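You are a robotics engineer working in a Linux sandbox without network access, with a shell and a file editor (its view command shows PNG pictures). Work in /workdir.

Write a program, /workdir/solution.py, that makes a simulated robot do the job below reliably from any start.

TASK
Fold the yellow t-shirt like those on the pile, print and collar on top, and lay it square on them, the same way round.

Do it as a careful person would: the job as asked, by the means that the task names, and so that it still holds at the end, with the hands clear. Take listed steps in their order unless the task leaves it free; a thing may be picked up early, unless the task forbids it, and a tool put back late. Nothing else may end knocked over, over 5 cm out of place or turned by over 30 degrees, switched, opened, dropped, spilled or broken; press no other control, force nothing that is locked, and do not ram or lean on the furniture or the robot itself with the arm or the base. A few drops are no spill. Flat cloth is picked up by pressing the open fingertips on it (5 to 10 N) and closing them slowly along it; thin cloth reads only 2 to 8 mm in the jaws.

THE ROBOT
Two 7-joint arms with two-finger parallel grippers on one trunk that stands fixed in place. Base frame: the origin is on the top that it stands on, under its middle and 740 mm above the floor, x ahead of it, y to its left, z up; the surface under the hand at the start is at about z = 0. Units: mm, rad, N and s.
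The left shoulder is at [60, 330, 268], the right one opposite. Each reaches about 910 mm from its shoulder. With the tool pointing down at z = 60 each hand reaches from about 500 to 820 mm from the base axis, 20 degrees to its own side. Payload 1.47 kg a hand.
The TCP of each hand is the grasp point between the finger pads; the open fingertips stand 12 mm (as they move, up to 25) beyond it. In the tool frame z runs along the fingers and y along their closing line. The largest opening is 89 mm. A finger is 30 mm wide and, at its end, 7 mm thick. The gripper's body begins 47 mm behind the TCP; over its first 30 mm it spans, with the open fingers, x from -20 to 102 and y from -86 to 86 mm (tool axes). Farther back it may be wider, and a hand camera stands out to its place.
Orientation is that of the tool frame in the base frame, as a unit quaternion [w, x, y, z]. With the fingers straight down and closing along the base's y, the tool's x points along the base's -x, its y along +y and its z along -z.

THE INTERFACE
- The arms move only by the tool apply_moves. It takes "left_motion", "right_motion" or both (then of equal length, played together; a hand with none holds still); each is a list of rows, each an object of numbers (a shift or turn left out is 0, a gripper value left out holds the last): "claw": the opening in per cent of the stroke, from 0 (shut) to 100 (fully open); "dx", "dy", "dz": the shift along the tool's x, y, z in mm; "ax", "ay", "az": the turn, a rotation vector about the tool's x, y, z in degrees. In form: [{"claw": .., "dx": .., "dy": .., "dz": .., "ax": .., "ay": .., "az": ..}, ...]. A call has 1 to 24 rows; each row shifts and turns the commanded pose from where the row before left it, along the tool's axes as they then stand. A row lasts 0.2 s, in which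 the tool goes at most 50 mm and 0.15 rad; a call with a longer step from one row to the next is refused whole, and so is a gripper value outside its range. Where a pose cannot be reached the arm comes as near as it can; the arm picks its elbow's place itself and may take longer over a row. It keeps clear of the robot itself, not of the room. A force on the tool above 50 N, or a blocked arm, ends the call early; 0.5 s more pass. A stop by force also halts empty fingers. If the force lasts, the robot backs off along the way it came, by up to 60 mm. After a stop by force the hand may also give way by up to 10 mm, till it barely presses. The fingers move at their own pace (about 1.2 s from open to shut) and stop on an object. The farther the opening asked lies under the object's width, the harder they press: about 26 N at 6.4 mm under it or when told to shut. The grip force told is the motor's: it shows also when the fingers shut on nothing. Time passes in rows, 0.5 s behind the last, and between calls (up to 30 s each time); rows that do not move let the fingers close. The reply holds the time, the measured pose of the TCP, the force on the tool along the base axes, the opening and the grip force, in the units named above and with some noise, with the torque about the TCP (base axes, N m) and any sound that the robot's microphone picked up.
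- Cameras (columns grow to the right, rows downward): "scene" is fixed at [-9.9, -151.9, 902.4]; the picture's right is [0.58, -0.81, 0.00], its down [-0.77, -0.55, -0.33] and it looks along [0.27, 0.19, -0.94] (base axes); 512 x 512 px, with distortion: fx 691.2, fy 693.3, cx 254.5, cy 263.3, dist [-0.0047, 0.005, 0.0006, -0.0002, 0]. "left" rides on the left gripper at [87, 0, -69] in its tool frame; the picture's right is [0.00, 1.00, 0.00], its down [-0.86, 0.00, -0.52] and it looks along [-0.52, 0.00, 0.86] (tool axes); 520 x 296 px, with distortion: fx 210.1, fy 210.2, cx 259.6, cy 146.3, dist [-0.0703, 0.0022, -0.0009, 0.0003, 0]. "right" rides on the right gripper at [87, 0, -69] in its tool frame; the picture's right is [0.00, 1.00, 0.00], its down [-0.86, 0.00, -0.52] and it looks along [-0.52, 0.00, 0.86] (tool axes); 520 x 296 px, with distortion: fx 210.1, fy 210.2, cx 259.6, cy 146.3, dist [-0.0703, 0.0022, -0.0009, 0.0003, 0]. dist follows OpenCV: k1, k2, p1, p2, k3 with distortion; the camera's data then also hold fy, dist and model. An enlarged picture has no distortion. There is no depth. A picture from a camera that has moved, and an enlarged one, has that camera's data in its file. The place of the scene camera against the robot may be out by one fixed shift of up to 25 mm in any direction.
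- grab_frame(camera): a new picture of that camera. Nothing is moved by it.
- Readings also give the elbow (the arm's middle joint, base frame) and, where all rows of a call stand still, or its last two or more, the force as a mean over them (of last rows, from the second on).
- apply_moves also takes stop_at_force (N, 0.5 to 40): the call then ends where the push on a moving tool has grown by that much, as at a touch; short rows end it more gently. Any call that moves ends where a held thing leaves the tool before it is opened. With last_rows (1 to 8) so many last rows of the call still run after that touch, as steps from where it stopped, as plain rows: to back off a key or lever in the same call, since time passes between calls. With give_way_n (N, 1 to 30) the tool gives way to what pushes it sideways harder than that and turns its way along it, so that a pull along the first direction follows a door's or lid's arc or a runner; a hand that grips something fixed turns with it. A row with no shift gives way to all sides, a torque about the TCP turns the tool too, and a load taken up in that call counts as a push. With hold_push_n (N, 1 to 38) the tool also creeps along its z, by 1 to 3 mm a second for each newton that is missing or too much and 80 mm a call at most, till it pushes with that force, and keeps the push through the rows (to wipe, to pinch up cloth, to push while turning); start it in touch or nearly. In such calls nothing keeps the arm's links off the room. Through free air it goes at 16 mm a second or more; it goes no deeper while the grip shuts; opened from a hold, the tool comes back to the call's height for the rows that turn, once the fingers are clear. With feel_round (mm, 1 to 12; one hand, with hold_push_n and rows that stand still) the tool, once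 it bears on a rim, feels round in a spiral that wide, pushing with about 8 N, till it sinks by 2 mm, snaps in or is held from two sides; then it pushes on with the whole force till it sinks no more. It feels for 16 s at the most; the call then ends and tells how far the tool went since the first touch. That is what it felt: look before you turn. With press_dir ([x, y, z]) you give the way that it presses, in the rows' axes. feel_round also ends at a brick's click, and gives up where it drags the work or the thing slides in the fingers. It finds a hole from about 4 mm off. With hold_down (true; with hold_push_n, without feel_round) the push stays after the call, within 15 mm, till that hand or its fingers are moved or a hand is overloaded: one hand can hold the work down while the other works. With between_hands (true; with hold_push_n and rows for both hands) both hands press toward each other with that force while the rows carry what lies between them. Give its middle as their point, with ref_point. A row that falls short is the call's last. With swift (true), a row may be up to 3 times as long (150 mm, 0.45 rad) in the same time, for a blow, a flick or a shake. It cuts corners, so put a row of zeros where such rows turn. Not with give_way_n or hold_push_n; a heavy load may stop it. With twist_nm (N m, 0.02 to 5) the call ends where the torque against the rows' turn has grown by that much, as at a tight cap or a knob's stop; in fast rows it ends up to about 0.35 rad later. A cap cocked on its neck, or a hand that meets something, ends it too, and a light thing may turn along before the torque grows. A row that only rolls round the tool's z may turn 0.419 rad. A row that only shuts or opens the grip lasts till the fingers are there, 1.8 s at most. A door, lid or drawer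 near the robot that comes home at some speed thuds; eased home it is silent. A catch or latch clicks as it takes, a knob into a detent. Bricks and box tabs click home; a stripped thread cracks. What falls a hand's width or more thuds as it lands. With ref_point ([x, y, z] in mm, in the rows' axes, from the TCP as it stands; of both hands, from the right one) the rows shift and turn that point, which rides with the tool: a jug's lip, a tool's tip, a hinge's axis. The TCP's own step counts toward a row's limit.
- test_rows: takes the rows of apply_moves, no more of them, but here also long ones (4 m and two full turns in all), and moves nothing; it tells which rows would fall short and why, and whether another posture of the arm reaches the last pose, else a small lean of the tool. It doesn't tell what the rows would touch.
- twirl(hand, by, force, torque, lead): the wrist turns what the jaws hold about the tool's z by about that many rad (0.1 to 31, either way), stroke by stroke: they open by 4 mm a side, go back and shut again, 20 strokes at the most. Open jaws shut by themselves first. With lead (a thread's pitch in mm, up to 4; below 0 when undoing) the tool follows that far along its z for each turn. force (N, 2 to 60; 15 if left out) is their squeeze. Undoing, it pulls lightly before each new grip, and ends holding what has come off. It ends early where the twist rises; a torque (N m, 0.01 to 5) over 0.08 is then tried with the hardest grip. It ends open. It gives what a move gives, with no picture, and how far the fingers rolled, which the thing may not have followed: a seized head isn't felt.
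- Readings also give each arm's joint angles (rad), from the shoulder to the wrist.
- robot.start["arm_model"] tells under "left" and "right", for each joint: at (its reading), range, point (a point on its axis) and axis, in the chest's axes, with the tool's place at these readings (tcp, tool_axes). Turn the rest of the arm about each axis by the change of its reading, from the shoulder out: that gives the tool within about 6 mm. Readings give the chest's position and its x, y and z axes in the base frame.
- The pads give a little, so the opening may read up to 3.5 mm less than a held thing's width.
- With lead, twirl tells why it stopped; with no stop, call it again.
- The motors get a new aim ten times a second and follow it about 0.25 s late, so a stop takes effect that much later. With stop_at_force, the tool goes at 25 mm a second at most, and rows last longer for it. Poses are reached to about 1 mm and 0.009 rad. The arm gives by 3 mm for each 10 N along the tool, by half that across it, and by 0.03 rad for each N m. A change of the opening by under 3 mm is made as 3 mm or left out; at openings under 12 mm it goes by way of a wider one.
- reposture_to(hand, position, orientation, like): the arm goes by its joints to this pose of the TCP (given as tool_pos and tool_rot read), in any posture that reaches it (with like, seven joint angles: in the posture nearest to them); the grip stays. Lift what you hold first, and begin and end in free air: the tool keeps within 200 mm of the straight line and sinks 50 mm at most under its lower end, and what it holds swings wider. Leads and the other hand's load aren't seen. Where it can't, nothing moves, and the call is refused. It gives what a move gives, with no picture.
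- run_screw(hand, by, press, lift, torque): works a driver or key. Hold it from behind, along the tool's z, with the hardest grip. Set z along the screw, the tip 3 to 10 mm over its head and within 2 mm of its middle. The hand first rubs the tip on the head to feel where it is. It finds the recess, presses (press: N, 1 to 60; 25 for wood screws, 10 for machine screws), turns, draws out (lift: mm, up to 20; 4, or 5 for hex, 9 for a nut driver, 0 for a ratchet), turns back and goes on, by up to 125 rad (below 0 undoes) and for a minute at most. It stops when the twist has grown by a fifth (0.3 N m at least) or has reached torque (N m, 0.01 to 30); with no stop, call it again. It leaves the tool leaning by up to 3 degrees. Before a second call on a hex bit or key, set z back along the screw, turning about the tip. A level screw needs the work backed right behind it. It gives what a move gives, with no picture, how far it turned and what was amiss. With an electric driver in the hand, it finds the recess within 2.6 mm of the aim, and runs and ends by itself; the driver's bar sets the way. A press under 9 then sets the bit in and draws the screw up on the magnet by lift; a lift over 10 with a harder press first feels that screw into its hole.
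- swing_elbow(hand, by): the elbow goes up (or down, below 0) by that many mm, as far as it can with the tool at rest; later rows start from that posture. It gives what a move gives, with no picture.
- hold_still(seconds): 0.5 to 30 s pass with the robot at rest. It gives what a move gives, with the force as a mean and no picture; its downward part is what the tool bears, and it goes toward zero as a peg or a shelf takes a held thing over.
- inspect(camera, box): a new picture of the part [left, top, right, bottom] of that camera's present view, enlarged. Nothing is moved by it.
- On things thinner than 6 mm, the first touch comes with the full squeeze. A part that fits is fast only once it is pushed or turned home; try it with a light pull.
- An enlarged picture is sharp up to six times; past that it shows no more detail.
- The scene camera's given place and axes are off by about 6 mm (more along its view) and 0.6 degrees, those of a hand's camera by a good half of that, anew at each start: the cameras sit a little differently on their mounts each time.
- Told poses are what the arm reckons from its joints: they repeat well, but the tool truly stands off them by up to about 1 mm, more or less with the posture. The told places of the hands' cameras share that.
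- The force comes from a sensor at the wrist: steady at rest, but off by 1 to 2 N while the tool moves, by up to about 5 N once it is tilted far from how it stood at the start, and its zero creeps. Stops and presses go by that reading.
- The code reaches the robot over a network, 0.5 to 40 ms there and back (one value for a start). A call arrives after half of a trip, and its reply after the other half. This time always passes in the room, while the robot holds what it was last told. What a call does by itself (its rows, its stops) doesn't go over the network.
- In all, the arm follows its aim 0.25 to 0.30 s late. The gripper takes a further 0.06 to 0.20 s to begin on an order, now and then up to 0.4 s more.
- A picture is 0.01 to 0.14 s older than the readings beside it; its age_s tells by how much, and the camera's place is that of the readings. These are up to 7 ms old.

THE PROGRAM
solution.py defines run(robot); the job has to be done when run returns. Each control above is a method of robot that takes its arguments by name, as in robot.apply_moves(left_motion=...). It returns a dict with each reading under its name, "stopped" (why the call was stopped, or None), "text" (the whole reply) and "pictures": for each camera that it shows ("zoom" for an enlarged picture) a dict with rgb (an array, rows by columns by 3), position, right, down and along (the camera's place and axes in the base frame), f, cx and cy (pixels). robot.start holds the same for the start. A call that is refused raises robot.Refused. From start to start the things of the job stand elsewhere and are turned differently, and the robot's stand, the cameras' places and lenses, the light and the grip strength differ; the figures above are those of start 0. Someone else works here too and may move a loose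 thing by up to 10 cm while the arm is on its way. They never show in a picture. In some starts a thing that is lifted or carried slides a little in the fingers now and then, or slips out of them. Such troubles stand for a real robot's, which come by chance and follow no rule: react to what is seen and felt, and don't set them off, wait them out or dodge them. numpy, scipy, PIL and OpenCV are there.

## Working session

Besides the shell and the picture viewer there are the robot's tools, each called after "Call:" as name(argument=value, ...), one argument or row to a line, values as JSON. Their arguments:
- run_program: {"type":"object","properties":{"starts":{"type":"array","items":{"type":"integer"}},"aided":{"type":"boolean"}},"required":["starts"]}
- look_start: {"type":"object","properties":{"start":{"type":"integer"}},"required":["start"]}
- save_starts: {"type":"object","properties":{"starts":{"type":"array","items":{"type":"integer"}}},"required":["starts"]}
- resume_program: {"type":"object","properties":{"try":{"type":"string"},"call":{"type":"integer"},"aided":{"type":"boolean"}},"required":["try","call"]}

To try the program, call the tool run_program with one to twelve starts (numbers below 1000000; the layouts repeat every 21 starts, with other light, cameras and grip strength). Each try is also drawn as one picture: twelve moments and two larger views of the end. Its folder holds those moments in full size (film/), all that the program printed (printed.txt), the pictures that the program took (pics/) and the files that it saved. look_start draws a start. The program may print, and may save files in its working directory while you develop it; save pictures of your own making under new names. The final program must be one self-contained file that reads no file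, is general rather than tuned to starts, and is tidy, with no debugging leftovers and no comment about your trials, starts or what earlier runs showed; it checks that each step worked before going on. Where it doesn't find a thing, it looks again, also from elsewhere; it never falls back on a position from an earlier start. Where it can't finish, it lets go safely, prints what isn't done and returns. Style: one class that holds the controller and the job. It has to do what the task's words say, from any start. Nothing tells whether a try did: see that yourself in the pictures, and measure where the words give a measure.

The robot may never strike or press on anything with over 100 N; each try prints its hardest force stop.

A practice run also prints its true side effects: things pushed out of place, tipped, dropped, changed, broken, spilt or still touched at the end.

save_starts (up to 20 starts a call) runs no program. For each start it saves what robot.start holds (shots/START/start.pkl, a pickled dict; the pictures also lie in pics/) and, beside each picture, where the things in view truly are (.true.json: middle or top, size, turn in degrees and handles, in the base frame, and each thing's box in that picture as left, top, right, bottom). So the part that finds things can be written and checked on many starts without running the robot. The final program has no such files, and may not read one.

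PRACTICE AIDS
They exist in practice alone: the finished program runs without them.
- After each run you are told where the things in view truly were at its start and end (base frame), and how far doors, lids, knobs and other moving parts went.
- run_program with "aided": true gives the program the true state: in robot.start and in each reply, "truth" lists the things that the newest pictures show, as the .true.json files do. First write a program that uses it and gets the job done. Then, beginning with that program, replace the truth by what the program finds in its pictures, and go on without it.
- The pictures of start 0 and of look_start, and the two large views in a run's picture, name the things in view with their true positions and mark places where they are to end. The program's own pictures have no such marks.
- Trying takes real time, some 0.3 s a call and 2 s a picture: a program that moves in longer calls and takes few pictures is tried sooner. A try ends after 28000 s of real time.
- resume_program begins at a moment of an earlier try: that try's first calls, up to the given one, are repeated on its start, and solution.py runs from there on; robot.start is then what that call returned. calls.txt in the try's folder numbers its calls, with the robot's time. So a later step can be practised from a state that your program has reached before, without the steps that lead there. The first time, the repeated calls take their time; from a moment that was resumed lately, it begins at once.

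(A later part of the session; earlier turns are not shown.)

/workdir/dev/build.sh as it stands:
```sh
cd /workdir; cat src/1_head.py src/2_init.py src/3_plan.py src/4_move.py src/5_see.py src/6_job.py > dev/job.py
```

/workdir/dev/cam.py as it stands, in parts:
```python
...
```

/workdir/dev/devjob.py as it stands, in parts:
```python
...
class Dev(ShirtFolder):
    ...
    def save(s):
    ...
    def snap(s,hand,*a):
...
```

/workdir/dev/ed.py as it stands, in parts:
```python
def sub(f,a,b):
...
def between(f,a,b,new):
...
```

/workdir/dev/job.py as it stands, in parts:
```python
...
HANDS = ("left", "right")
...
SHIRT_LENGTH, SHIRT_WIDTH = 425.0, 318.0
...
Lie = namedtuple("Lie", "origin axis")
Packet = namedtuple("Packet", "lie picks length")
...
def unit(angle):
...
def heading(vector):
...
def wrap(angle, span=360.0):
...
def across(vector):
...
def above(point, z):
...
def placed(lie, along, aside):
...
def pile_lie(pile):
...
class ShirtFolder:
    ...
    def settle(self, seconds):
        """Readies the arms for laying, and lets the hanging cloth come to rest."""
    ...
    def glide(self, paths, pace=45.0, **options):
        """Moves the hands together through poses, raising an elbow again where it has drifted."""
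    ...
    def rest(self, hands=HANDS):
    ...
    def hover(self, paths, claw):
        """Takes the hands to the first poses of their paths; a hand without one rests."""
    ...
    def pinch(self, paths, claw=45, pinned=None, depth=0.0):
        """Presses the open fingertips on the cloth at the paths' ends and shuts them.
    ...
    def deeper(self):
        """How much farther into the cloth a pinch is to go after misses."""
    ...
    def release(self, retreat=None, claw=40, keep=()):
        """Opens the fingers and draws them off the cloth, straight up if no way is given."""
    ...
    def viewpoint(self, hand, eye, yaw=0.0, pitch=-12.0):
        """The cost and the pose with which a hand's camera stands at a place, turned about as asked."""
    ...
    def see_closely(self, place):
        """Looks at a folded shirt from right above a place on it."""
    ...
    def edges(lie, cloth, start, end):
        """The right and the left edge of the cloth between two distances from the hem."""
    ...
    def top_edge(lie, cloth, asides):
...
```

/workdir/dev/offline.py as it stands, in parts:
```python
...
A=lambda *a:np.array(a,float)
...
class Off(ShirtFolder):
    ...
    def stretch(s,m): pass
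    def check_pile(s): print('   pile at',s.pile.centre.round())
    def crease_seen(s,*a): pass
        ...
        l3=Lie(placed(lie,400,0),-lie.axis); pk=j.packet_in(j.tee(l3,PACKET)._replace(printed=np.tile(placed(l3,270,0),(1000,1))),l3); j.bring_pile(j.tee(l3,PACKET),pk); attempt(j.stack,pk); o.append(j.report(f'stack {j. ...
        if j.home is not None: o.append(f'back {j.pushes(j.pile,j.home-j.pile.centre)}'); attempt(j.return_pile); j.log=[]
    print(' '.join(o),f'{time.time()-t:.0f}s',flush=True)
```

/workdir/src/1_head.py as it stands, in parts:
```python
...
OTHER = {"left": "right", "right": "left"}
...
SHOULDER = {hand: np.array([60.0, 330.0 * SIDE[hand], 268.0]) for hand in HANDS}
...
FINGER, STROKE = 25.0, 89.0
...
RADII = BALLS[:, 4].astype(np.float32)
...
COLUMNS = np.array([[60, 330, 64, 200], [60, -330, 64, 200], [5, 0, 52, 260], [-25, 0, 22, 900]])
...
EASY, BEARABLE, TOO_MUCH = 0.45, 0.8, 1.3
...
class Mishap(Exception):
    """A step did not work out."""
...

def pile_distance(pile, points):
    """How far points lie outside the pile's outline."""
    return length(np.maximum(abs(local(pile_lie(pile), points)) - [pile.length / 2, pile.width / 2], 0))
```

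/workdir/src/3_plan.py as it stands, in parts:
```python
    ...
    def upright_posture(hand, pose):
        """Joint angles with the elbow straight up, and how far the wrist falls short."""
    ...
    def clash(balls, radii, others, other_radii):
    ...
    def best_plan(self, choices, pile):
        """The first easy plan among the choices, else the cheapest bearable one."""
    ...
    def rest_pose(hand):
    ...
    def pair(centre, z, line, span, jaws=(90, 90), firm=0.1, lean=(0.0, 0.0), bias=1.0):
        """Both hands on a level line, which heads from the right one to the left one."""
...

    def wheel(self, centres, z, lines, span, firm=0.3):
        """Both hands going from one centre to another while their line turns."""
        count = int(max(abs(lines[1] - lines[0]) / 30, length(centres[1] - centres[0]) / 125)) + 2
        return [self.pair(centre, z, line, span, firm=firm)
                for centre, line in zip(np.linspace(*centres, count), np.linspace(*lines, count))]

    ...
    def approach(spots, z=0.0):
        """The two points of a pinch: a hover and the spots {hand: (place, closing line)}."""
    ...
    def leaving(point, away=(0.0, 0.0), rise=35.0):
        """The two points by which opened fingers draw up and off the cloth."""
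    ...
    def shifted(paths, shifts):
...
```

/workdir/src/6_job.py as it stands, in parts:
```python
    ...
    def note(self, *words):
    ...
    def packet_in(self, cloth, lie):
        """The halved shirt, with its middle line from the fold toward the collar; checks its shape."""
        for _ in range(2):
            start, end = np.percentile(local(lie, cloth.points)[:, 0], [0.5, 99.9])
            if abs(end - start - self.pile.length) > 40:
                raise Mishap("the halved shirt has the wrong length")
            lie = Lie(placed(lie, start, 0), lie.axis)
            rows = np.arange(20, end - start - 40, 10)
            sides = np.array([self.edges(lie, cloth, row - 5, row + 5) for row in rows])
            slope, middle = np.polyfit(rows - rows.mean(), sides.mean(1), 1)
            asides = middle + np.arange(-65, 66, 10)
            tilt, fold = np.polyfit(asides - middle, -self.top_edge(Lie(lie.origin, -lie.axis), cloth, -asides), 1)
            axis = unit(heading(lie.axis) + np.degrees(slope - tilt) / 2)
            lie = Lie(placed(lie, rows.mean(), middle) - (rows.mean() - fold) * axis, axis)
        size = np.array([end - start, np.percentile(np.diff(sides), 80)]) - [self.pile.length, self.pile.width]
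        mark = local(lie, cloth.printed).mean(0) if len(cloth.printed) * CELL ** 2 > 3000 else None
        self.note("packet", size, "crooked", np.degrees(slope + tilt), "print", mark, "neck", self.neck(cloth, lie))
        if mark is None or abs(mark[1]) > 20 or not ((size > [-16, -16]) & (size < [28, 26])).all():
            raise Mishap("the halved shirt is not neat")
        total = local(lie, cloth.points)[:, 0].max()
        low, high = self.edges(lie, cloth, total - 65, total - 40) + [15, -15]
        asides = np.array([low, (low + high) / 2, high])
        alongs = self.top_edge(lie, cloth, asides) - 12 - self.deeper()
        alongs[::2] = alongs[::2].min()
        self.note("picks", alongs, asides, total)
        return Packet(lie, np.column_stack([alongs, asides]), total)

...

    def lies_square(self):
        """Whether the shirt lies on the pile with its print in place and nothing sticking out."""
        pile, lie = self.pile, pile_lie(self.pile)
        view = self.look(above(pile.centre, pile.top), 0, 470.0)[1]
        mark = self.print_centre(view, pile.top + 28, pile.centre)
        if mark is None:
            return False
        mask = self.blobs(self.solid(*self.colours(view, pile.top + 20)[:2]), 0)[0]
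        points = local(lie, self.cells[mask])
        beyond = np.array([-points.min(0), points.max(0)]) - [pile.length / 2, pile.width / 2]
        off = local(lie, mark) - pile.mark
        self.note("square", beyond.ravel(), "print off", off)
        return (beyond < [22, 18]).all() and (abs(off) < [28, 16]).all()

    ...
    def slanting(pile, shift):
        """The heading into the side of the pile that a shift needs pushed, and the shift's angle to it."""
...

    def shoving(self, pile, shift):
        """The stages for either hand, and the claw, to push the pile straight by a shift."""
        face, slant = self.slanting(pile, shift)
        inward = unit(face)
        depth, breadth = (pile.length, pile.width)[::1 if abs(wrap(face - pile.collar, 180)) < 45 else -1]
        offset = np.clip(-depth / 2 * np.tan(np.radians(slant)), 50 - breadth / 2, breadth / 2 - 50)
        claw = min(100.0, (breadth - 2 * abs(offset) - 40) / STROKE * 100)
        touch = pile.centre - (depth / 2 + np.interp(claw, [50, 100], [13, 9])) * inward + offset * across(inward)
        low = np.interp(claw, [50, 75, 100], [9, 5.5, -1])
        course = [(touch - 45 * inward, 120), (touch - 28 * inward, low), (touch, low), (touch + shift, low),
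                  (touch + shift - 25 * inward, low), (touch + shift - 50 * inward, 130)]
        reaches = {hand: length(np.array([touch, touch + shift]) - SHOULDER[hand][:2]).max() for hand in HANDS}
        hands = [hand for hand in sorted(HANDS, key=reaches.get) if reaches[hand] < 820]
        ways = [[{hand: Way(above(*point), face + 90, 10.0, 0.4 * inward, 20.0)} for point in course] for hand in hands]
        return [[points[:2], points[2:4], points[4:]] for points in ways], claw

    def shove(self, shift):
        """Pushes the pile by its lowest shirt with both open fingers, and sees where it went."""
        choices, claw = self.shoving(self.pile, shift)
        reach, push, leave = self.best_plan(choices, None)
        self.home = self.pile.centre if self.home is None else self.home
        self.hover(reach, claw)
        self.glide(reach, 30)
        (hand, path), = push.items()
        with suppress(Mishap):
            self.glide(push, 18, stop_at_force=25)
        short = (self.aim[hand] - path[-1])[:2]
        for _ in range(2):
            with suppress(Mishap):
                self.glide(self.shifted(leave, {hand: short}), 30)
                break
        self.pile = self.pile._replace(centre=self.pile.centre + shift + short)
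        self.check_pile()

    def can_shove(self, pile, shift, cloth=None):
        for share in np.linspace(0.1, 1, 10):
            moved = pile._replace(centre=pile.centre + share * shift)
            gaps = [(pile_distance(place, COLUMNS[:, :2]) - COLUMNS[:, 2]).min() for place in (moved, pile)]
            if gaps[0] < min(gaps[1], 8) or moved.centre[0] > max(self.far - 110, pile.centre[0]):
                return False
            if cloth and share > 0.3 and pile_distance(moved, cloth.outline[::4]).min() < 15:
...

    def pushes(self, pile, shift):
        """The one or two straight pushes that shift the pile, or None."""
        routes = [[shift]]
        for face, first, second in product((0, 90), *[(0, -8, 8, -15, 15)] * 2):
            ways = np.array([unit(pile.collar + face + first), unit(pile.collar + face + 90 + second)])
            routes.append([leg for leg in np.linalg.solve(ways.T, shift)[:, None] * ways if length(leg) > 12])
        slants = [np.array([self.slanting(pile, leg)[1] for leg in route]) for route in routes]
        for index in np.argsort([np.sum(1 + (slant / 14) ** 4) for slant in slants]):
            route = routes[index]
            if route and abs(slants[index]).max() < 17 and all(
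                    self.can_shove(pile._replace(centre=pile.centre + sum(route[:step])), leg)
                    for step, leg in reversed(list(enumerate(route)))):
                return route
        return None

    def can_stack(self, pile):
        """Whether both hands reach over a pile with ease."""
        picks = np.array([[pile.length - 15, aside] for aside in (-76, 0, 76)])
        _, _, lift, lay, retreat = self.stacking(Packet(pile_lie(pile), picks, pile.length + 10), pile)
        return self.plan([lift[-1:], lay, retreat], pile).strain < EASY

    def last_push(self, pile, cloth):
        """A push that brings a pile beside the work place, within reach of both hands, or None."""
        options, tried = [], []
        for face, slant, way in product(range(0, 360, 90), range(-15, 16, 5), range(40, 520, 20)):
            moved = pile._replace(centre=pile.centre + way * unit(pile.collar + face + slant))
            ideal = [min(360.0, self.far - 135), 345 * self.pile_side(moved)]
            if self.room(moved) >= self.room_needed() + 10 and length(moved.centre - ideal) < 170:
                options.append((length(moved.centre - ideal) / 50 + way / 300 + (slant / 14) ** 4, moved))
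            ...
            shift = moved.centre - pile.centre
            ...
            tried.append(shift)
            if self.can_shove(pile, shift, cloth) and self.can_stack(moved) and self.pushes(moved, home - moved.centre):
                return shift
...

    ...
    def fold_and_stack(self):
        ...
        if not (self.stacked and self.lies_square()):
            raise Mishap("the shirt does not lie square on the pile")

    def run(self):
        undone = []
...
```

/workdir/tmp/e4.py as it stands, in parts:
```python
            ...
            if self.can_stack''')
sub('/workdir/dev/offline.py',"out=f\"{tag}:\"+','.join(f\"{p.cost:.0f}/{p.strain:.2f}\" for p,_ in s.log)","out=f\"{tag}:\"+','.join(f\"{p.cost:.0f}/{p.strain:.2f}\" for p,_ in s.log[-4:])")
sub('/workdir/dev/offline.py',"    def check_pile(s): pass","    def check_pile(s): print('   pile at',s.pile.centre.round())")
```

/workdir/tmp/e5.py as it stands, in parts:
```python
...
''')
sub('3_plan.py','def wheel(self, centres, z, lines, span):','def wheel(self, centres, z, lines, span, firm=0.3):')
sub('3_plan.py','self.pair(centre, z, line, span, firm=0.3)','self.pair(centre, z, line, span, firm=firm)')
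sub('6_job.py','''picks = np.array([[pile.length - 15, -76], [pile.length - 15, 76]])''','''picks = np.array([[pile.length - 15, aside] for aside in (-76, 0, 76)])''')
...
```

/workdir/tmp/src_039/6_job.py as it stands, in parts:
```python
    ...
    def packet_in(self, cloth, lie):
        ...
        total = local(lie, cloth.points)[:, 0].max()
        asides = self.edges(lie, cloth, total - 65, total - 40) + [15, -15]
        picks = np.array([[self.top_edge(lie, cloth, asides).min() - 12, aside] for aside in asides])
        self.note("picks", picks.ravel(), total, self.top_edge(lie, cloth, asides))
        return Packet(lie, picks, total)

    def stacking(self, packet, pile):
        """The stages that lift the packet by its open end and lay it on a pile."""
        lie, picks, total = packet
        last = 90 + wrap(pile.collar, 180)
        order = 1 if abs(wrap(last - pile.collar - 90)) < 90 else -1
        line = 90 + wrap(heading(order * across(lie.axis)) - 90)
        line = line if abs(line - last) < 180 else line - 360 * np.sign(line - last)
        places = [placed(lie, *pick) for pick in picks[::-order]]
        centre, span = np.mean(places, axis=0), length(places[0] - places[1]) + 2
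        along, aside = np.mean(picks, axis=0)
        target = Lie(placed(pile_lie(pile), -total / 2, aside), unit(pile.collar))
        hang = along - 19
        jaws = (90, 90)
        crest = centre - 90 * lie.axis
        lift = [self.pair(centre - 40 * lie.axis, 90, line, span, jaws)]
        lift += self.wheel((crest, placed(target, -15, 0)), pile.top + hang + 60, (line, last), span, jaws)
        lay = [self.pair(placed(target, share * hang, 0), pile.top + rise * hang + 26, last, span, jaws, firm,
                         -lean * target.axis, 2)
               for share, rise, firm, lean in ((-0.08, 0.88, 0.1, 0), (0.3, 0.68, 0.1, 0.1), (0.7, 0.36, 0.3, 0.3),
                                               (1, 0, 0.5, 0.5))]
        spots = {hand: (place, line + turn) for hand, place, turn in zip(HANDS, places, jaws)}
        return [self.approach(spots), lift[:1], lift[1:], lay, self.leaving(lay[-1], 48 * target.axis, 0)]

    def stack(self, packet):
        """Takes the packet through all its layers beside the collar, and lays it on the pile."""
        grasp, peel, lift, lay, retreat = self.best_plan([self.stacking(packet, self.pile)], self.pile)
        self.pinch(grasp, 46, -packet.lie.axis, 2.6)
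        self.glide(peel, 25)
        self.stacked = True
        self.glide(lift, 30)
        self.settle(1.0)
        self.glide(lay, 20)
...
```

View /workdir/runs/040_start4/film.png

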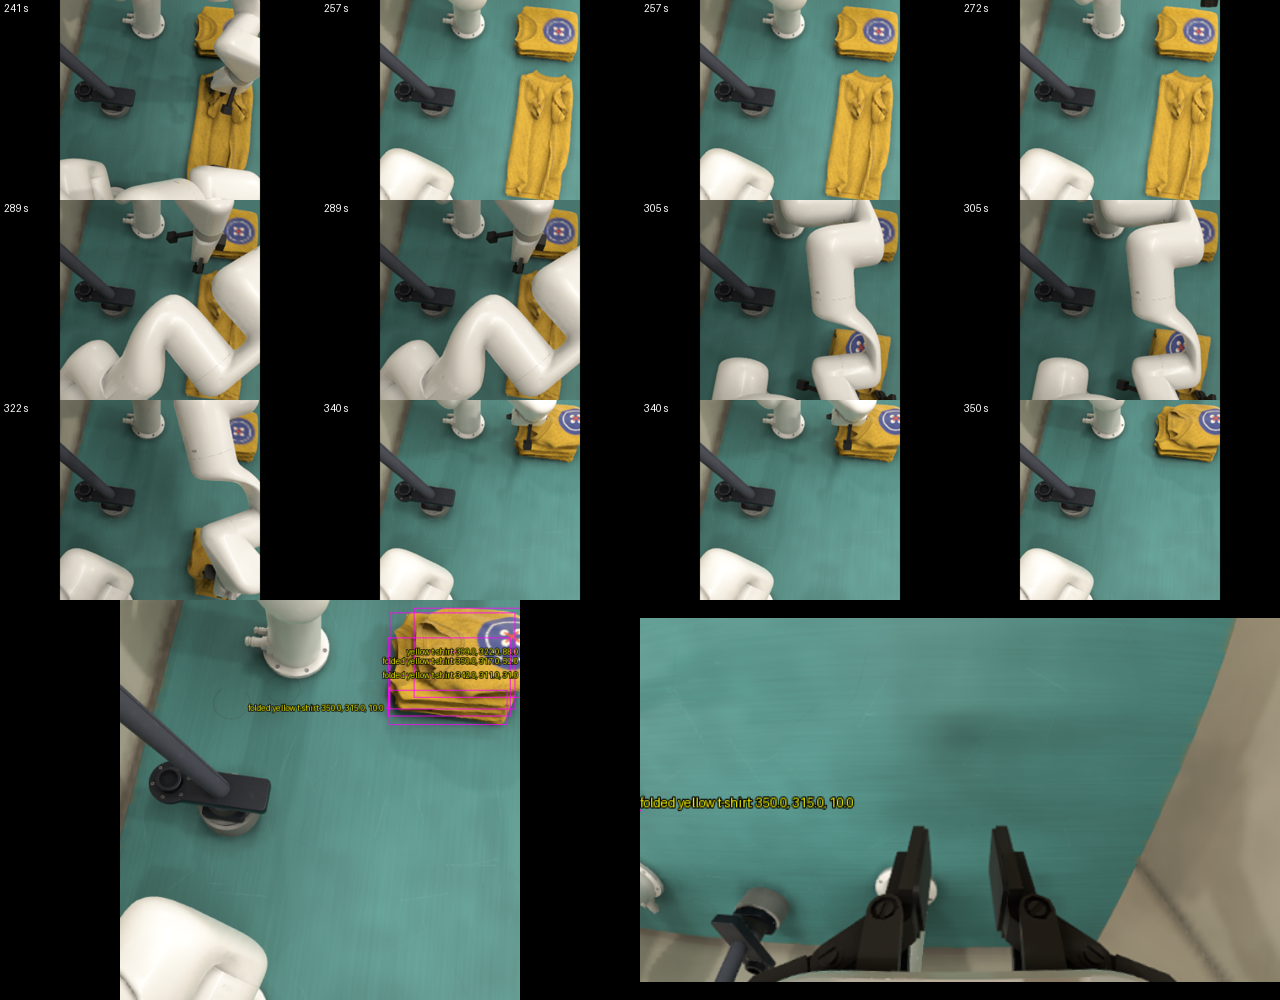

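```bash
cd /workdir; python3 dev/snaps.py 040:160,174 box=220,500,-300,220 res=0.8 z=10; cp tmp/a.png tmp/b.png; python3 dev/result.py 040; python3 -c "
from PIL import Image
a=Image.open('tmp/a.png');b=Image.open('tmp/b.png');c=Image.new('RGB',(max(a.width,b.width),a.height+b.height));c.paste(b,(0,0));c.paste(a,(0,b.height));c.save('tmp/a.png')"; grep -A14 "c165\]" runs/040_start4/moves.txt | cut -c1-330 | head -40
```

```text
[82s t=292 c165] apply_moves {'left_motion': 3, 'right_motion': 3} l:[312, 154, 9, 177, 0, 0] F[0.2, 0.2, 0.0] T[-0.03, 0.02, -0.01] o32.1 q3=-0.1 e[83, 319, 565] r:[453, 152, 12, -3, 12, 0] F[-0.7, -0.1, -0.3] T[0.01, -0.1, 0.0] o31.2 q3=0.1 e[241, -150, 421]  
[143s t=298 c166] apply_moves {'left_motion': 3, 'right_motion': 3, 'hold_push_n': 7.0} l:[313, 153, 3, 177, 0, 0] F[0.1, 0.5, 6.9] T[-0.1, 0.12, -0.02] o3.3 q3=-0.1 e[89, 313, 564] r:[452, 153, 4, -3, 12, 0] F[-0.8, -1.3, 7.1] T[-0.03, -0.11, 0.02] o1.5 q3=0.1 e[241, -148, 418]  
[219s t=303 c167] apply_moves {'left_motion': 21, 'right_motion': 21} l:[290, -224, 24, 177, 0, -12] F[0.2, 0.9, 0.5] T[-0.13, 0.03, 0.0] o2.7 q3=0.2 e[167, 104, 430] r:[428, -241, 23, -3, 12, 36] F[-0.2, -0.7, -0.2] T[0.1, -0.01, 0.06] o1.5 q3=-0.1 e[181, -333, 540]  
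[231s t=305 c168] apply_moves {'left_motion': 3, 'right_motion': 3} l:[290, -224, 24, 177, 0, -12] F[0.0, 0.4, 0.4] T[-0.09, 0.01, -0.01] o30.9 q3=0.2 e[167, 104, 430] r:[428, -241, 23, -3, 12, 36] F[-0.3, -0.8, -0.2] T[0.09, -0.03, 0.04] o30.9 q3=-0.1 e[181, -333, 540]  
[240s t=307 c169] apply_moves {'left_motion': 5, 'right_motion': 5} l:[287, -269, 124, 177, 0, 0] F[0.4, 0.4, -0.1] T[-0.07, 0.06, -0.01] o30.9 q3=0.2 e[162, 131, 465] r:[425, -285, 123, 11, 12, 24] F[-0.5, -0.6, -0.5] T[0.09, -0.05, 0.0] o30.9 q3=-0.2 e[121, -335, 559]  
[242s t=308 c170] reposture_to {'hand': 'right'} l:[287, -270, 124, 177, 0, 0] F[0.0, 0.5, 0.3] T[-0.09, 0.01, -0.01] o30.9 q3=0.2 e[162, 131, 465] r:[401, -441, 261, 0, 0, 0] F[-0.4, -0.1, 0.1] T[0.0, -0.08, -0.01] o30.9 q3=-0.0 e[-6, -311, 558]  
[247s t=312 c171] reposture_to {'hand': 'left'} l:[294, -170, 291, 0, -12, 0] F[0.0, 0.2, 0.1] T[-0.05, 0.01, -0.01] o30.9 q3=-0.0 e[95, 232, 547] r:[400, -440, 261, 0, 0, 0] F[-0.7, -0.2, -0.2] T[0.02, -0.11, 0.0] o30.9 q3=-0.0 e[-7, -311, 558]  
[249s t=314 c172] apply_moves {'left_motion': 1} l:[294, -171, 290, 0, -12, 0] F[0.1, 0.4, 0.3] T[-0.06, 0.03, -0.01] o88.8 q3=-0.0 e[95, 231, 547] r:[400, -440, 261, 0, 0, 0] F[-0.7, -0.2, -0.3] T[0.03, -0.12, -0.01] o30.9 q3=-0.0 e[-6, -311, 558]  
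[252s t=316 c175] reposture_to {'hand': 'left'} l:[348, -240, 110, -5, 0, 0] F[0.1, 0.1, 0.1] T[-0.02, 0.02, -0.01] o88.8 q3=0.0 e[163, 132, 466] r:[400, -440, 261, 0, 0, 0] F[-0.6, -0.2, -0.2] T[0.03, -0.09, -0.01] o30.9 q3=-0.0 e[-6, -311, 558]  
[254s t=317 c176] apply_moves {'left_motion': 1} l:[349, -240, 110, -5, 0, 0] F[-0.1, 0.3, 0.2] T[-0.05, -0.01, -0.01] o40.5 q3=0.0 e[163, 133, 466] r:[400, -440, 261, 0, 0, 0] F[-0.6, -0.2, 0.0] T[0.03, -0.1, -0.01] o30.9 q3=-0.0 e[-7, -311, 558]  
[258s t=318 c177] apply_moves {'left_motion': 3} l:[349, -240, 15, -4, 0, 6] F[0.1, 0.2, 0.5] T[-0.04, 0.02, 0.0] o40.8 q3=0.0 e[172, 97, 416] r:[400, -440, 261, 0, 0, 0] F[-0.6, -0.2, 0.0] T[0.03, -0.1, 0.0] o30.9 q3=-0.0 e[-7, -311, 558]  
[274s t=320 c178] apply_moves {'left_motion': 7, 'hold_push_n': 7.0} l:[351, -221, 4, -4, 0, 6] F[-0.4, -1.0, 4.5] T[-0.09, 0.04, 0.01] o3.6 q3=-0.0 e[172, 106, 429] r:[400, -440, 261, 0, 0, 0] F[-0.7, -0.4, -0.1] T[0.06, -0.11, 0.0] o30.9 q3=-0.0 e[-6, -311, 558]  
[286s t=322 c179] apply_moves {'left_motion': 4} l:[350, -198, 91, -4, 0, 0] F[-0.2, 0.4, -0.4] T[-0.05, -0.04, -0.01] o3.3 q3=0.0 e[159, 155, 488] r:[400, -440, 261, 0, 0, 0] F[-0.6, -0.2, 0.0] T[0.03, -0.1, -0.01] o30.9 q3=-0.0 e[-6, -311, 558]  
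[322s t=327 c180] apply_moves {'left_motion': 24} l:[449, 227, 293, -73, 0, 0] F[-0.1, 0.7, -0.2] T[-0.11, -0.01, 0.0] o3.3 q3=-0.4 e[47, 366, 563] r:[400, -440, 261, 0, 0, 0] F[-0.7, -0.2, -0.1] T[0.03, -0.11, 0.0] o30.9 q3=-0.0 e[-7, -311, 558]  
[331s t=329 c181] apply_moves {'left_motion': 4} l:[473, 321, 294, -90, 0, 0] F[-0.1, 0.5, -0.8] T[-0.08, 0.0, 0.0] o3.3 q3=-0.5 e[50, 371, 563] r:[400, -440, 261, 0, 0, 0] F[-0.8, -0.2, -0.4] T[0.03, -0.13, -0.01] o30.9 q3=-0.0 e[-7, -311, 558]  
```

View /workdir/tmp/a.png

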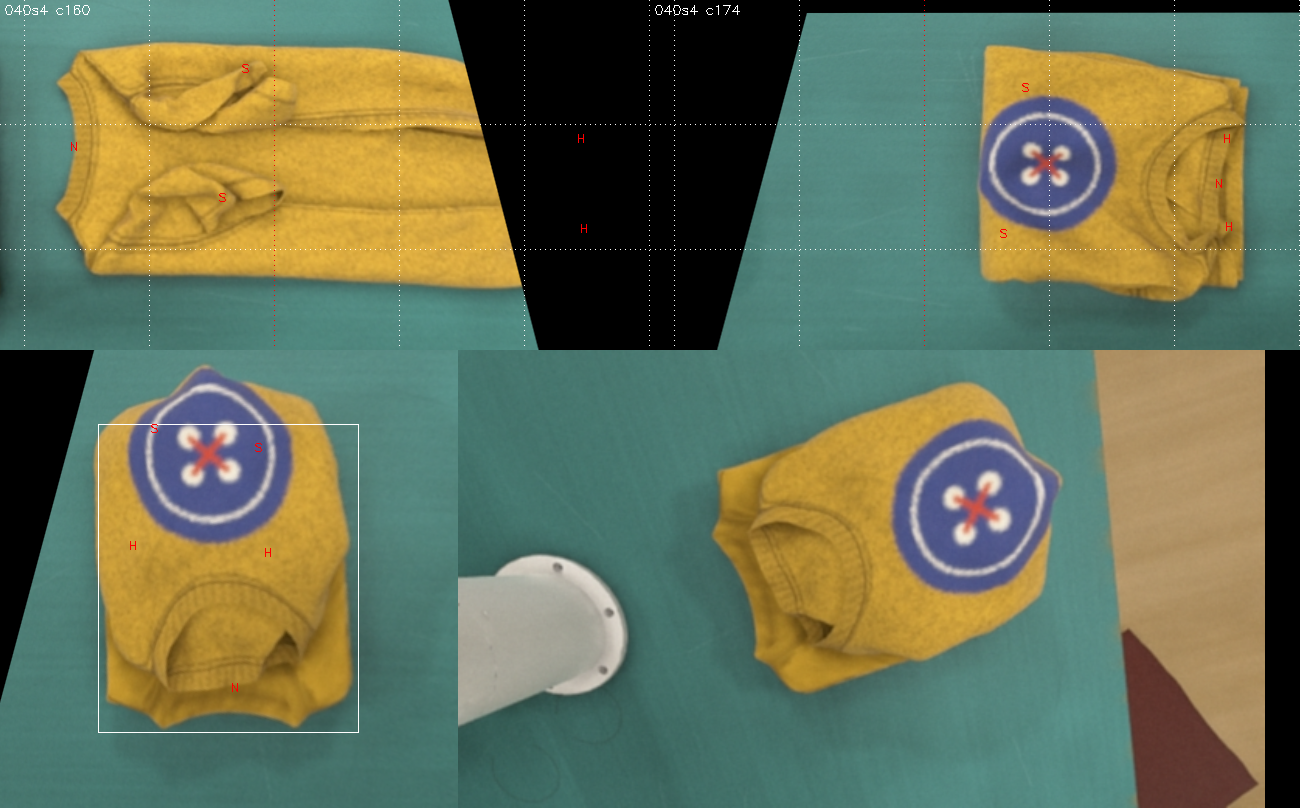

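```bash
cd /workdir; cat > tmp/e6.py <<'E'
import sys; sys.path.insert(0,'dev')
from ed import *
between('6_job.py','        low, high = self.edges(lie, cloth, total - 65, total - 40) + [15, -15]','    def lies_square(','''        asides = self.edges(lie, cloth, total - 65, total - 40) + [15, -15]
        along = self.top_edge(lie, cloth, asides).min() - 12 - self.deeper()
        self.note("picks", along, asides, total)
        return Packet(lie, np.array([[along, aside] for aside in asides]), total)

    def stacking(self, packet, pile):
        """The stages that lift the packet by its open end and lay it on a pile."""
        lie, picks, total = packet
        last = 90 + wrap(pile.collar, 180)
        order = 1 if abs(wrap(last - pile.collar - 90)) < 90 else -1
        line = 90 + wrap(heading(order * across(lie.axis)) - 90)
        line = line if abs(line - last) < 180 else line - 360 * np.sign(line - last)
        spots = {hand: (placed(lie, *pick), line + 90) for hand, pick in zip(HANDS, picks[::-order])}
        along, aside = np.mean(picks, axis=0)
        centre, span = placed(lie, along, aside), np.ptp(picks[:, 1]) + 2
        target = Lie(placed(pile_lie(pile), -total / 2, aside), unit(pile.collar))
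        hang = along - 19
        lift = [self.pair(centre - 40 * lie.axis, 90, line, span, firm=0.2)]
        lift += self.wheel((centre - 90 * lie.axis, placed(target, -15, 0)), pile.top + hang + 60, (line, last), span)
        lay = [self.pair(placed(target, share * hang, 0), pile.top + rise * hang + 26, last, span,
                         firm=max(0.2, share / 2), lean=-lean * target.axis, bias=2)
               for share, rise, lean in ((-0.08, 0.88, 0), (0.3, 0.68, 0.1), (0.7, 0.36, 0.3), (1, 0, 0.5))]
        return [self.approach(spots), lift[:1], lift[1:], lay, self.leaving(lay[-1], 48 * target.axis, 0)]

    def stack(self, packet):
        """Takes the packet through all its layers beside the collar, and lays it on the pile."""
        grasp, peel, lift, lay, retreat = self.best_plan([self.stacking(packet, self.pile)], self.pile)
        self.pinch(grasp, 46, -packet.lie.axis, 2.6)
        self.glide(peel, 25)
        self.stacked = True
        self.glide(lift, 30)
        self.settle(1.0)
        self.glide(lay, 20)
        self.release(retreat, 35)

''')
sub('3_plan.py','def wheel(self, centres, z, lines, span, firm=0.3):','def wheel(self, centres, z, lines, span):')
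sub('3_plan.py','self.pair(centre, z, line, span, firm=firm)','self.pair(centre, z, line, span, firm=0.3)')
sub('6_job.py','''picks = np.array([[pile.length - 15, aside] for aside in (-76, 0, 76)])''','''picks = np.array([[pile.length - 15, aside] for aside in (-76, 76)])''')
E
python3 tmp/e6.py && bash dev/build.sh; cat > solution.py <<'E'
import sys; sys.path.insert(0,'/workdir/dev')
from devjob import *
def run(robot):
    j=Dev(robot,('040',174))
    try:
        lie=j.extra['lie']
        cloth=j.see_closely(placed(lie,SHIRT_LENGTH/5,0))
        packet=j.packet_in(cloth,Lie(lie.origin,-lie.axis))
        j.stack(packet)
        j.note(j.lies_square()); j.save()
        j.hover({'left':[j.viewpoint('left',above(j.pile.centre+[60,-260],250),60,-50)[1]]},100); j.snap('left',above(j.pile.centre,60))
    except Exception: j.note(traceback.format_exc())
    j.rest()
E
```

```text
(no output)
```

Call:
resume_program(
  try="040_start4",
  call=174,
  aided=true,
)

```text
start 4: the program ran to its end; ended at 367 s after 27 calls; force stops 0; side effects: none; picture: runs/041_start4/film.png
truly, at the start (base frame, mm): yellow t-shirt middle [306.0, -7.0, 26.0], its own corners (two of the hem, then the upper outer ends) [[288.0, -4.0, 1.0], [331.0, -55.0, 1.0], [358.0, -87.0, 5.0], [229.0, 54.0, 1.0]], the middle of its top edge [326.0, -121.0, 1.0], 24% lying open; folded yellow t-shirt middle [351.0, 310.0, 52.0], turned 89.0 degrees; folded yellow t-shirt middle [344.0, 305.0, 31.0], turned 90.0 degrees; folded yellow t-shirt middle [351.0, 314.0, 10.0], turned 88.0 degrees
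truly, at the end (base frame, mm): yellow t-shirt middle [379.0, 318.0, 78.0], its own corners (two of the hem, then the upper outer ends) [[273.0, 278.0, 71.0], [262.0, 339.0, 81.0], [447.0, 379.0, 82.0], [443.0, 262.0, 71.0]], the middle of its top edge [276.0, 321.0, 80.0], 25% lying open; folded yellow t-shirt middle [350.0, 317.0, 52.0], turned 91.0 degrees; folded yellow t-shirt middle [342.0, 311.0, 31.0], turned 92.0 degrees; folded yellow t-shirt middle [350.0, 315.0, 10.0], turned 88.0 degrees
```

```bash
cd /workdir; cut -c1-250 runs/041_start4/log.txt; python3 dev/result.py 041
```

```text
[2s t=315 c177]   true [[389, -241, 8], [319, -243, 14], [313, -63, 17], [430, -80, 9]] neck [353.0, -235.0, 15.0] 0.26
[3s t=315 c177] packet [-3.  4.] crooked -6.3966086968713505 print [49.9  4.8] neck -1.450300340147642
[3s t=315 c177] picks 191.2778936368612 [-82.3  72.4] 211.01482493591152
[3s t=315 c177] > stack Packet(lie=Lie(origin=array([369. , -47.7]), axis=array([-0.1, -1. ])), picks=array([[191.3, -82.3],
       [191.3,  72.4]]), length=np.float64(211.01482493591152))
[4s t=315 c177] > pinch 46 [0. 1.] 2.6 plans 13/0.05
[43s t=326 c182]   grip [5.1, 3.9]
[332s t=361 c197]   true [[273, 278, 71], [262, 339, 81], [447, 379, 82], [443, 262, 71]] neck [276.0, 321.0, 80.0] 0.25
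[332s t=361 c197] square [13.  9. -5. -5.] print off [-15.4  -0.7]
[332s t=361 c197] True
[336s t=363 c200]   true [[273, 278, 71], [262, 339, 81], [447, 379, 82], [443, 262, 71]] neck [276.0, 321.0, 80.0] 0.25
```

View /workdir/tmp/a.png

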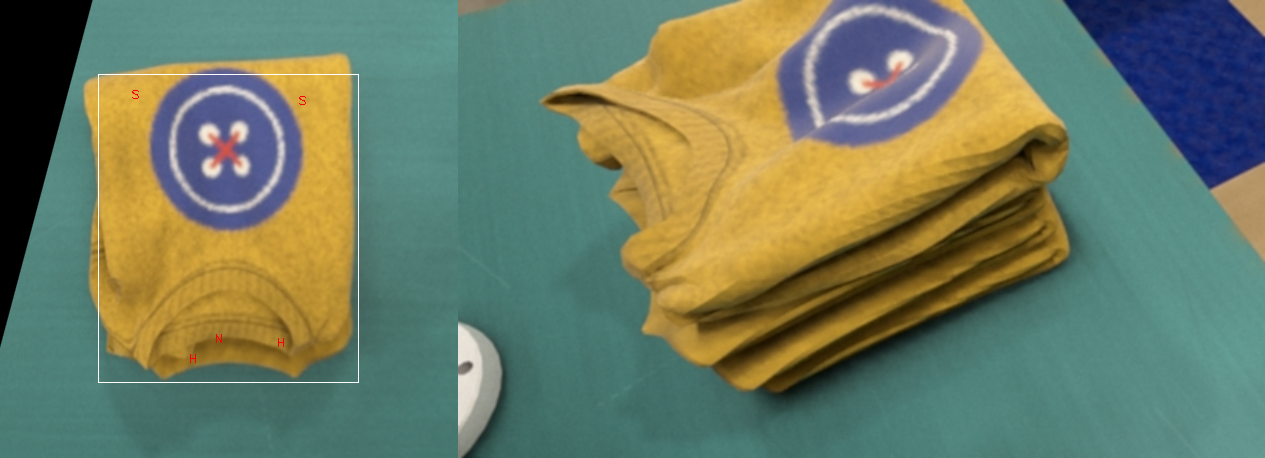

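```bash
cd /workdir; cat > tmp/e7.py <<'E'
import sys; sys.path.insert(0,'dev')
from ed import *
sub('6_job.py','placed(pile_lie(pile), -total / 2, aside)','placed(pile_lie(pile), 10 - total / 2, aside)')
between('6_job.py','    def shoving(','    def pushes(','''    def shoving(self, pile, shift):
        """The easiest way to push the pile straight by a shift: its cost, the hand, the claw and six poses."""
        face, slant = self.slanting(pile, shift)
        inward = unit(face)
        depth, breadth = (pile.length, pile.width)[::1 if abs(wrap(face - pile.collar, 180)) < 45 else -1]
        offset = np.clip(-depth / 2 * np.tan(np.radians(slant)), 50 - breadth / 2, breadth / 2 - 50)
        claw = min(100.0, (breadth - 2 * abs(offset) - 40) / STROKE * 100)
        touch = pile.centre - (depth / 2 + np.interp(claw, [50, 100], [13, 9])) * inward + offset * across(inward)
        low = np.interp(claw, [50, 75, 100], [3, -0.5, -7])
        course = [(touch - 35 * inward, 130), (touch - 25 * inward, low), (touch, low), (touch + shift, low),
                  (touch + shift - 20 * inward, low), (touch + shift - 35 * inward, 140)]
        options = []
        for hand, back, lean in product(HANDS, (0, 1), (24, 14, 34)):
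            outward = heading(touch + shift / 2 - SHOULDER[hand][:2])
            turn = [outward + wrap(face + 180 * back - outward), lean * (2 * back - 1), 0]
            poses = np.array([[*place, z + 15 * np.sin(np.radians(lean)), *turn] for place, z in course])
            joints, short = self.upright_posture(hand, np.vstack([poses, np.linspace(*poses[2:4], 6)]))
            balls = self.balls(hand, joints)
            other = self.balls(OTHER[hand], self.upright_posture(OTHER[hand], self.rest_pose(OTHER[hand]))[0])
            strain = max(self.strain(joints, balls, short, None).max(), self.clash(balls, RADII, other, RADII).max(),
                         self.strain(joints[2], balls[2], 0, pile))
            options.append((strain + abs(lean - 24) / 60, hand, claw, poses))
        return min(options, key=lambda option: option[0])

    def shove(self, shift):
        """Pushes the pile by its lowest shirt with both open fingers, and sees where it went."""
        _, hand, claw, poses = self.shoving(self.pile, shift)
        self.home = self.pile.centre if self.home is None else self.home
        self.hover({hand: poses}, claw)
        self.glide({hand: poses[1:2]}, 30)
        with suppress(Mishap):
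            self.glide({hand: poses[2:4]}, 18, stop_at_force=25)
        short = (self.aim[hand] - poses[3])[:2]
        for _ in range(2):
            with suppress(Mishap):
                self.glide(self.shifted({hand: poses[4:]}, {hand: short}), 30)
                break
        self.pile = self.pile._replace(centre=self.pile.centre + shift + short)
        self.check_pile()

    def can_shove(self, pile, shift, cloth=None):
        for share in np.linspace(0.1, 1, 10):
            moved = pile._replace(centre=pile.centre + share * shift)
            gaps = [(pile_distance(place, COLUMNS[:, :2]) - COLUMNS[:, 2]).min() for place in (moved, pile)]
            if gaps[0] < min(gaps[1], 8) or moved.centre[0] > max(self.far - 110, pile.centre[0]):
                return False
            if cloth and share > 0.3 and pile_distance(moved, cloth.outline[::4]).min() < 15:
                return False
        return self.shoving(pile, shift)[0] < EASY + 0.1

''')
sub('6_job.py','''self.can_shove(pile, shift, cloth) and self.can_stack(moved) and self.pushes(moved, home - moved.centre):''','''self.can_shove(pile, shift, cloth) and self.pushes(laden(moved), home - moved.centre) \\
                    and self.can_stack(moved):''')
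sub('1_head.py','''def pile_distance(''','''def laden(pile):
    """The pile with one more shirt on it."""
    return pile._replace(top=pile.top + 30)


def pile_distance(''')
sub('6_job.py','''            raise Mishap("the shirt does not lie square on the pile")
''','''            raise Mishap("the shirt does not lie square on the pile")
        self.pile = laden(self.pile)
''')
sub('/workdir/dev/offline.py',"        if j.home is not None: o.append(f'back {j.pushes(j.pile,j.home-j.pile.centre)}');","        j.pile=laden(j.pile)\n        if j.home is not None:")
sub('/workdir/dev/offline.py',"    def check_pile(s): print('   pile at',s.pile.centre.round())","    def check_pile(s): pass\n    def shove(s,d):\n        c,h,claw,p=s.shoving(s.pile,d); print('   shove',s.pile.centre.round(),d.round(),'slant %.0f'%s.slanting(s.pile,d)[1],h,'%.2f'%c,p[2].round()); super().shove(d)")
E
python3 tmp/e7.py && bash dev/build.sh; (python3 dev/offline.py 1 9 2 5 6 > tmp/o1.txt 2>&1 &) ; python3 dev/offline.py 13 10 8 16 19 20 | grep -v "^ relay\|^   [lrg]" | cut -c1-150; sleep 5; cat tmp/o1.txt | grep -v "^ relay"| cut -c1-150; grep -o "stack.*" tmp/o1.txt
```

```text
   shove [213. 640.] [-10. -79.] slant 0 left 0.00 [225. 738.  -1.  83.  24.   0.]
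   shove [203. 561.] [172. -53.] slant -10 left 0.35 [ 91. 593.   1.  -7. -34.   0.]
   shove [375. 508.] [11. 86.] slant 0 left 0.49 [363. 410.   1.  83. -34.   0.]
   shove [386. 594.] [-173.   46.] slant -8 left 0.51 [499. 565.  -3. 173. -14.   0.]
== 13 work [330.   0.] trail:5/0.08 trail:0/0.00 trail:0/0.00 spread:0/0.00 spread2:2/0.01 spread2:2/0.01 lay:6/0.01 lay:12/0.08 
   shove [277. 111.] [ 66. 231.] slant -5 left 0.01 [ 250.   15.   -1. -101.   24.    0.]
   shove [343. 342.] [ -66. -231.] slant -5 left 0.08 [370. 437.  -1.  79.  24.   0.]
== 10 bring [343. 342.]:8/0.02 work [360.   -29.46] trail:4/0.00 trail:1/0.00 trail:0/0.00 spread:2/0.00 spread2:2/0.01 spread2:3/0.04 lay:5/0.01 lay:
   shove [ 259. -148.] [ 103. -194.] slant -0 right 0.05 [213. -61.  -1. 118.  24.   0.]
   shove [ 362. -342.] [-103.  194.] slant 0 right 0.01 [ 409. -430.   -1.  -62.   24.    0.]
== 8 bring [ 362. -342.]:4/0.01 work [360.    49.72] trail:3/0.00 trail:0/0.00 trail:1/0.00 spread:2/0.00 spread2:5/0.12 spread2:2/0.00 lay:5/0.00 lay
   shove [268. 455.] [ -7. -80.] slant 5 left 0.00 [277. 554.  -1.  80.  24.   0.]
   shove [261. 375.] [14. 78.] slant 0 right 0.51 [244. 278.  -3.  80. -14.   0.]
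== 16 work [360.   0.] trail:1/0.00 trail:1/0.00 trail:0/0.00 spread:1/0.00 spread2:2/0.00 spread2:2/0.00 lay:7/0.00 lay:9/0.03 
   shove [274. 281.] [13. 58.] slant -5 left 0.01 [252. 184.  -1.  82. -24.   0.]
   shove [287. 339.] [ -8. -59.] slant 0 left 0.00 [301. 437.  -1.  82.  24.   0.]
== 19 bring [287. 339.]:15/0.06 work [277.   -26.98] trail:0/0.00 trail:1/0.00 trail:1/0.04 spread:1/0.04 spread2:2/0.00 spread2:5/0.00 lay:7/0.02 lay
   
   shove [263.  88.] [  0. 260.] slant -15 left 0.00 [265. -14.  -1. -75.  24.   0.]
   shove [263. 348.] [ 130. -225.] slant 15 left 0.41 [214. 437.   1. -75. -34.   0.]
   shove [393. 123.] [-130.  -35.] slant -0 left 0.51 [ 505.  153.   -3. -165.  -14.    0.]
== 20 bring [263. 348.]:17/0.06 work [360. -29.] trail:4/0.03 trail:1/0.00 trail:0/0.00 spread:1/0.00 spread2:2/0.00 spread2:3/0.01 lay:5/0.00 lay:9/0
MISHAP there is no room to fold
MISHAP the arms cannot reach
MISHAP the arms cannot reach
== 1 aside [ 360. -410.] aside [360. 250.] aside [ 360. -410.] aside [360. 250.] aside [ 360. -410.] aside [360. 250.] bring [204. -80.]: work [360.  
   left strain 0.00 at [493 490  19   0   0 -12] q [ 0.43  0.34  0.    2.17 -0.29  0.74  0.65] short 0 rear -18 front 605
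   right strain 2.00 at [226 521  19  35 -28  26] q [1.37 1.41 0.   0.6  0.08 0.47 0.59] short 0 rear -18 front 305
   gap 12 [64, 0, 7] [493 530  69   0   0 -12] [226 530  69  82 -42   6]
   lay:3520/125.82
   left strain 0.01 at [226 492  19   0   0 -12] q [ 0.87 -0.27  0.    2.92 -0.21  0.67  1.07] short 0 rear -27 front 337
   right strain 125.82 at [493 527  19  29 -48  24] q [ 1.1   1.59  0.    0.4  -0.18  0.24  0.56] short 66 rear -18 front 502
   gap 28 [43, 8, 7] [226 325 157   0  24  24] [493 320 157  -1   0  36]
   
   left strain 0.00 at [493 490  19   0   0 -12] q [ 0.43  0.34  0.    2.17 -0.29  0.74  0.65] short 0 rear -18 front 605
   right strain 5.46 at [224 486  32  50 -16  19] q [1.33 1.42 0.   0.4  0.22 0.93 0.31] short 7 rear -18 front 308
   gap 5 [11, 0, 7] [493 497  25   0   0   0] [218 472  25  55 -19  11]
   respread:1/0.00 fold:3/0.00 fold:3/0.09 halve:1235/49.31,77/1.73
   left strain 0.00 at [430 222 139   0   0 -12] q [-0.17 -0.23 -0.    2.49 -0.27  0.86  0.01] short 0 rear -34 front 541
   right strain 1.73 at [290 528  24  60 -48  12] q [1.31 1.47 0.   0.61 0.06 0.2  0.12] short 1 rear -18 front 338
   gap 25 [17, 11, 15] [430 404 112   0   0 -12] [290 404 112   6 -16  14]
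   stack [204. -80.]:2/0.01,1512/106.16,1512/106.16 18s
stack [204. -80.]:2/0.01,1512/106.16,1512/106.16 18s
```

```bash
cd /workdir; sleep 30; cat tmp/o1.txt | grep -v "^ relay\|^   [lrg]"| cut -c1-150 | tail -22; cat > tmp/t.py <<'E'
import sys; sys.path.insert(0,'/workdir/dev')
from offline import *
def detail(j,pile,shift):
    c,h,claw,p=j.shoving(pile,shift)
    Q,S=j.upright_posture(h,p); b=j.balls(h,Q)
    print(pile.centre,shift,'slant %.0f'%j.slanting(pile,shift)[1],h,'%.2f'%c,p[2].round(),j.strain(Q,b,S,None),j.strain(Q[2],b[2],0,pile),'q4',Q[:,3],'q6',Q[:,5],'q7',Q[:,6])
j=Off(1); p=j.pile
for sh in (A(150,435),A(105,420),A(100,-25)):
    detail(j,p,sh); detail(j,laden(p._replace(centre=p.centre+sh)),-sh)
m=laden(p._replace(centre=A(354,355))); detail(j,m,A(-48,-460)); detail(j,m._replace(centre=A(305,-105)),A(-101,25))
j=Off(20); p=j.pile; m=laden(p._replace(centre=A(263,348))); detail(j,m,A(0,-260)); detail(j,m,A(31,-252))
E
python3 tmp/t.py
```

```text
MISHAP there is no room to fold
MISHAP the arms cannot reach
MISHAP the arms cannot reach
== 1 aside [ 360. -410.] aside [360. 250.] aside [ 360. -410.] aside [360. 250.] aside [ 360. -410.] aside [360. 250.] bring [204. -80.]: work [360.  
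   
   stack [204. -80.]:2/0.01,1512/106.16,1512/106.16 18s
MISHAP the arms cannot reach
== 9 work [360.   0.] trail:6/0.08 trail:0/0.00 trail:0/0.00 spread:1/0.00 spread2:2/0.00 spread2:2/0.00 lay:7/0.00 lay:9/0.03 
   124s
[204. -80.] [150. 435.] slant -5 left 2.40 [ 172. -174.   -3.   76.  -14.    0.] [0.   0.14 0.   0.04 0.02 0.  ] 0.009065952075016002 q4 [1.5  1.66 1.78 2.9  2.88 2.73] q6 [1.34 1.03 0.97 0.45 0.47 1.07] q7 [-2.78 -2.81 -2.8  -2.22 -2.27 -2.04]
[354. 355.] [-150. -435.] slant -5 left 1.23 [ 386.  449.    1. -104.  -34.    0.] [0.   0.   0.   1.06 0.75 0.05] 0.0 q4 [2.09 2.2  2.27 2.74 2.78 2.87] q6 [1.41 1.07 1.03 0.45 0.48 0.76] q7 [2.63 2.75 2.75 2.51 2.52 1.69]
[204. -80.] [105. 420.] slant -0 left 1.92 [ 180. -176.   -3.   76.  -14.    0.] [0.   0.04 0.   0.13 0.06 0.01] 0.009065859908418756 q4 [1.48 1.64 1.76 2.98 2.95 2.78] q6 [1.35 1.03 0.98 0.48 0.5  1.14] q7 [-2.77 -2.8  -2.79 -2.3  -2.36 -2.16]
[309. 340.] [-105. -420.] slant -0 left 1.24 [ 333.  436.    1. -104.  -34.    0.] [0.   0.   0.   1.07 0.75 0.06] 6.429846187029127e-05 q4 [2.27 2.38 2.46 2.76 2.8  2.89] q6 [1.39 1.01 0.98 0.45 0.47 0.76] q7 [2.68 2.81 2.8  2.52 2.53 1.67]
[204. -80.] [100. -25.] slant -0 right 9.02 [ 92. -52.  -1. -14. -24.   0.] [7.79 9.   9.01 1.81 4.32 0.19] 9.0 q4 [2.62 2.73 2.76 2.85 2.84 2.74] q6 [1.15 0.68 0.66 0.54 0.56 1.09] q7 [2.32 2.56 2.53 2.39 2.42 2.04]
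[ 304. -105.] [-100.   25.] slant -0 right 0.00 [ 416. -133.   -1.  -14.   24.    0.] [0. 0. 0. 0. 0. 0.] 0.0 q4 [1.91 2.04 2.12 2.43 2.38 2.23] q6 [1.35 1.01 0.97 0.83 0.86 1.27] q7 [0.47 0.4  0.41 0.46 0.45 0.57]
[354. 355.] [ -48. -460.] slant 8 left 0.45 [366. 454.  -3.  76.  14.   0.] [0.   0.   0.   0.27 0.28 0.  ] 0.21760831040999437 q4 [2.4  2.53 2.59 2.52 2.55 2.51] q6 [1.08 0.65 0.62 0.32 0.32 0.77] q7 [-0.65 -0.55 -0.57 -1.61 -1.55 -1.86]
[ 305. -105.] [-101.   25.] slant 0 right 0.00 [ 417. -133.   -1.  -14.   24.    0.] [0. 0. 0. 0. 0. 0.] 0.0 q4 [1.9  2.03 2.12 2.43 2.38 2.23] q6 [1.35 1.01 0.97 0.83 0.86 1.27] q7 [0.47 0.4  0.41 0.46 0.45 0.57]
[263. 348.] [   0. -260.] slant -15 left 20.88 [261. 450.  -3. -75. -14.   0.] [ 0.    0.02  0.1  20.72 10.24 14.71] 0.4303461915739951 q4 [2.77 2.93 2.97 3.15 3.19 3.04] q6 [1.12 0.53 0.52 0.17 0.2  1.12] q7 [2.29 2.46 2.4  1.64 1.6  1.12]
[263. 348.] [  31. -252.] slant -8 left 13.49 [250. 447.  -3. -75. -14.   0.] [ 0.    0.07  0.2  13.32  7.02  9.3 ] 0.527747169040154 q4 [2.8  2.96 3.01 3.09 3.12 3.  ] q6 [1.14 0.54 0.52 0.19 0.22 1.06] q7 [2.31 2.48 2.42 1.69 1.68 1.19]
```

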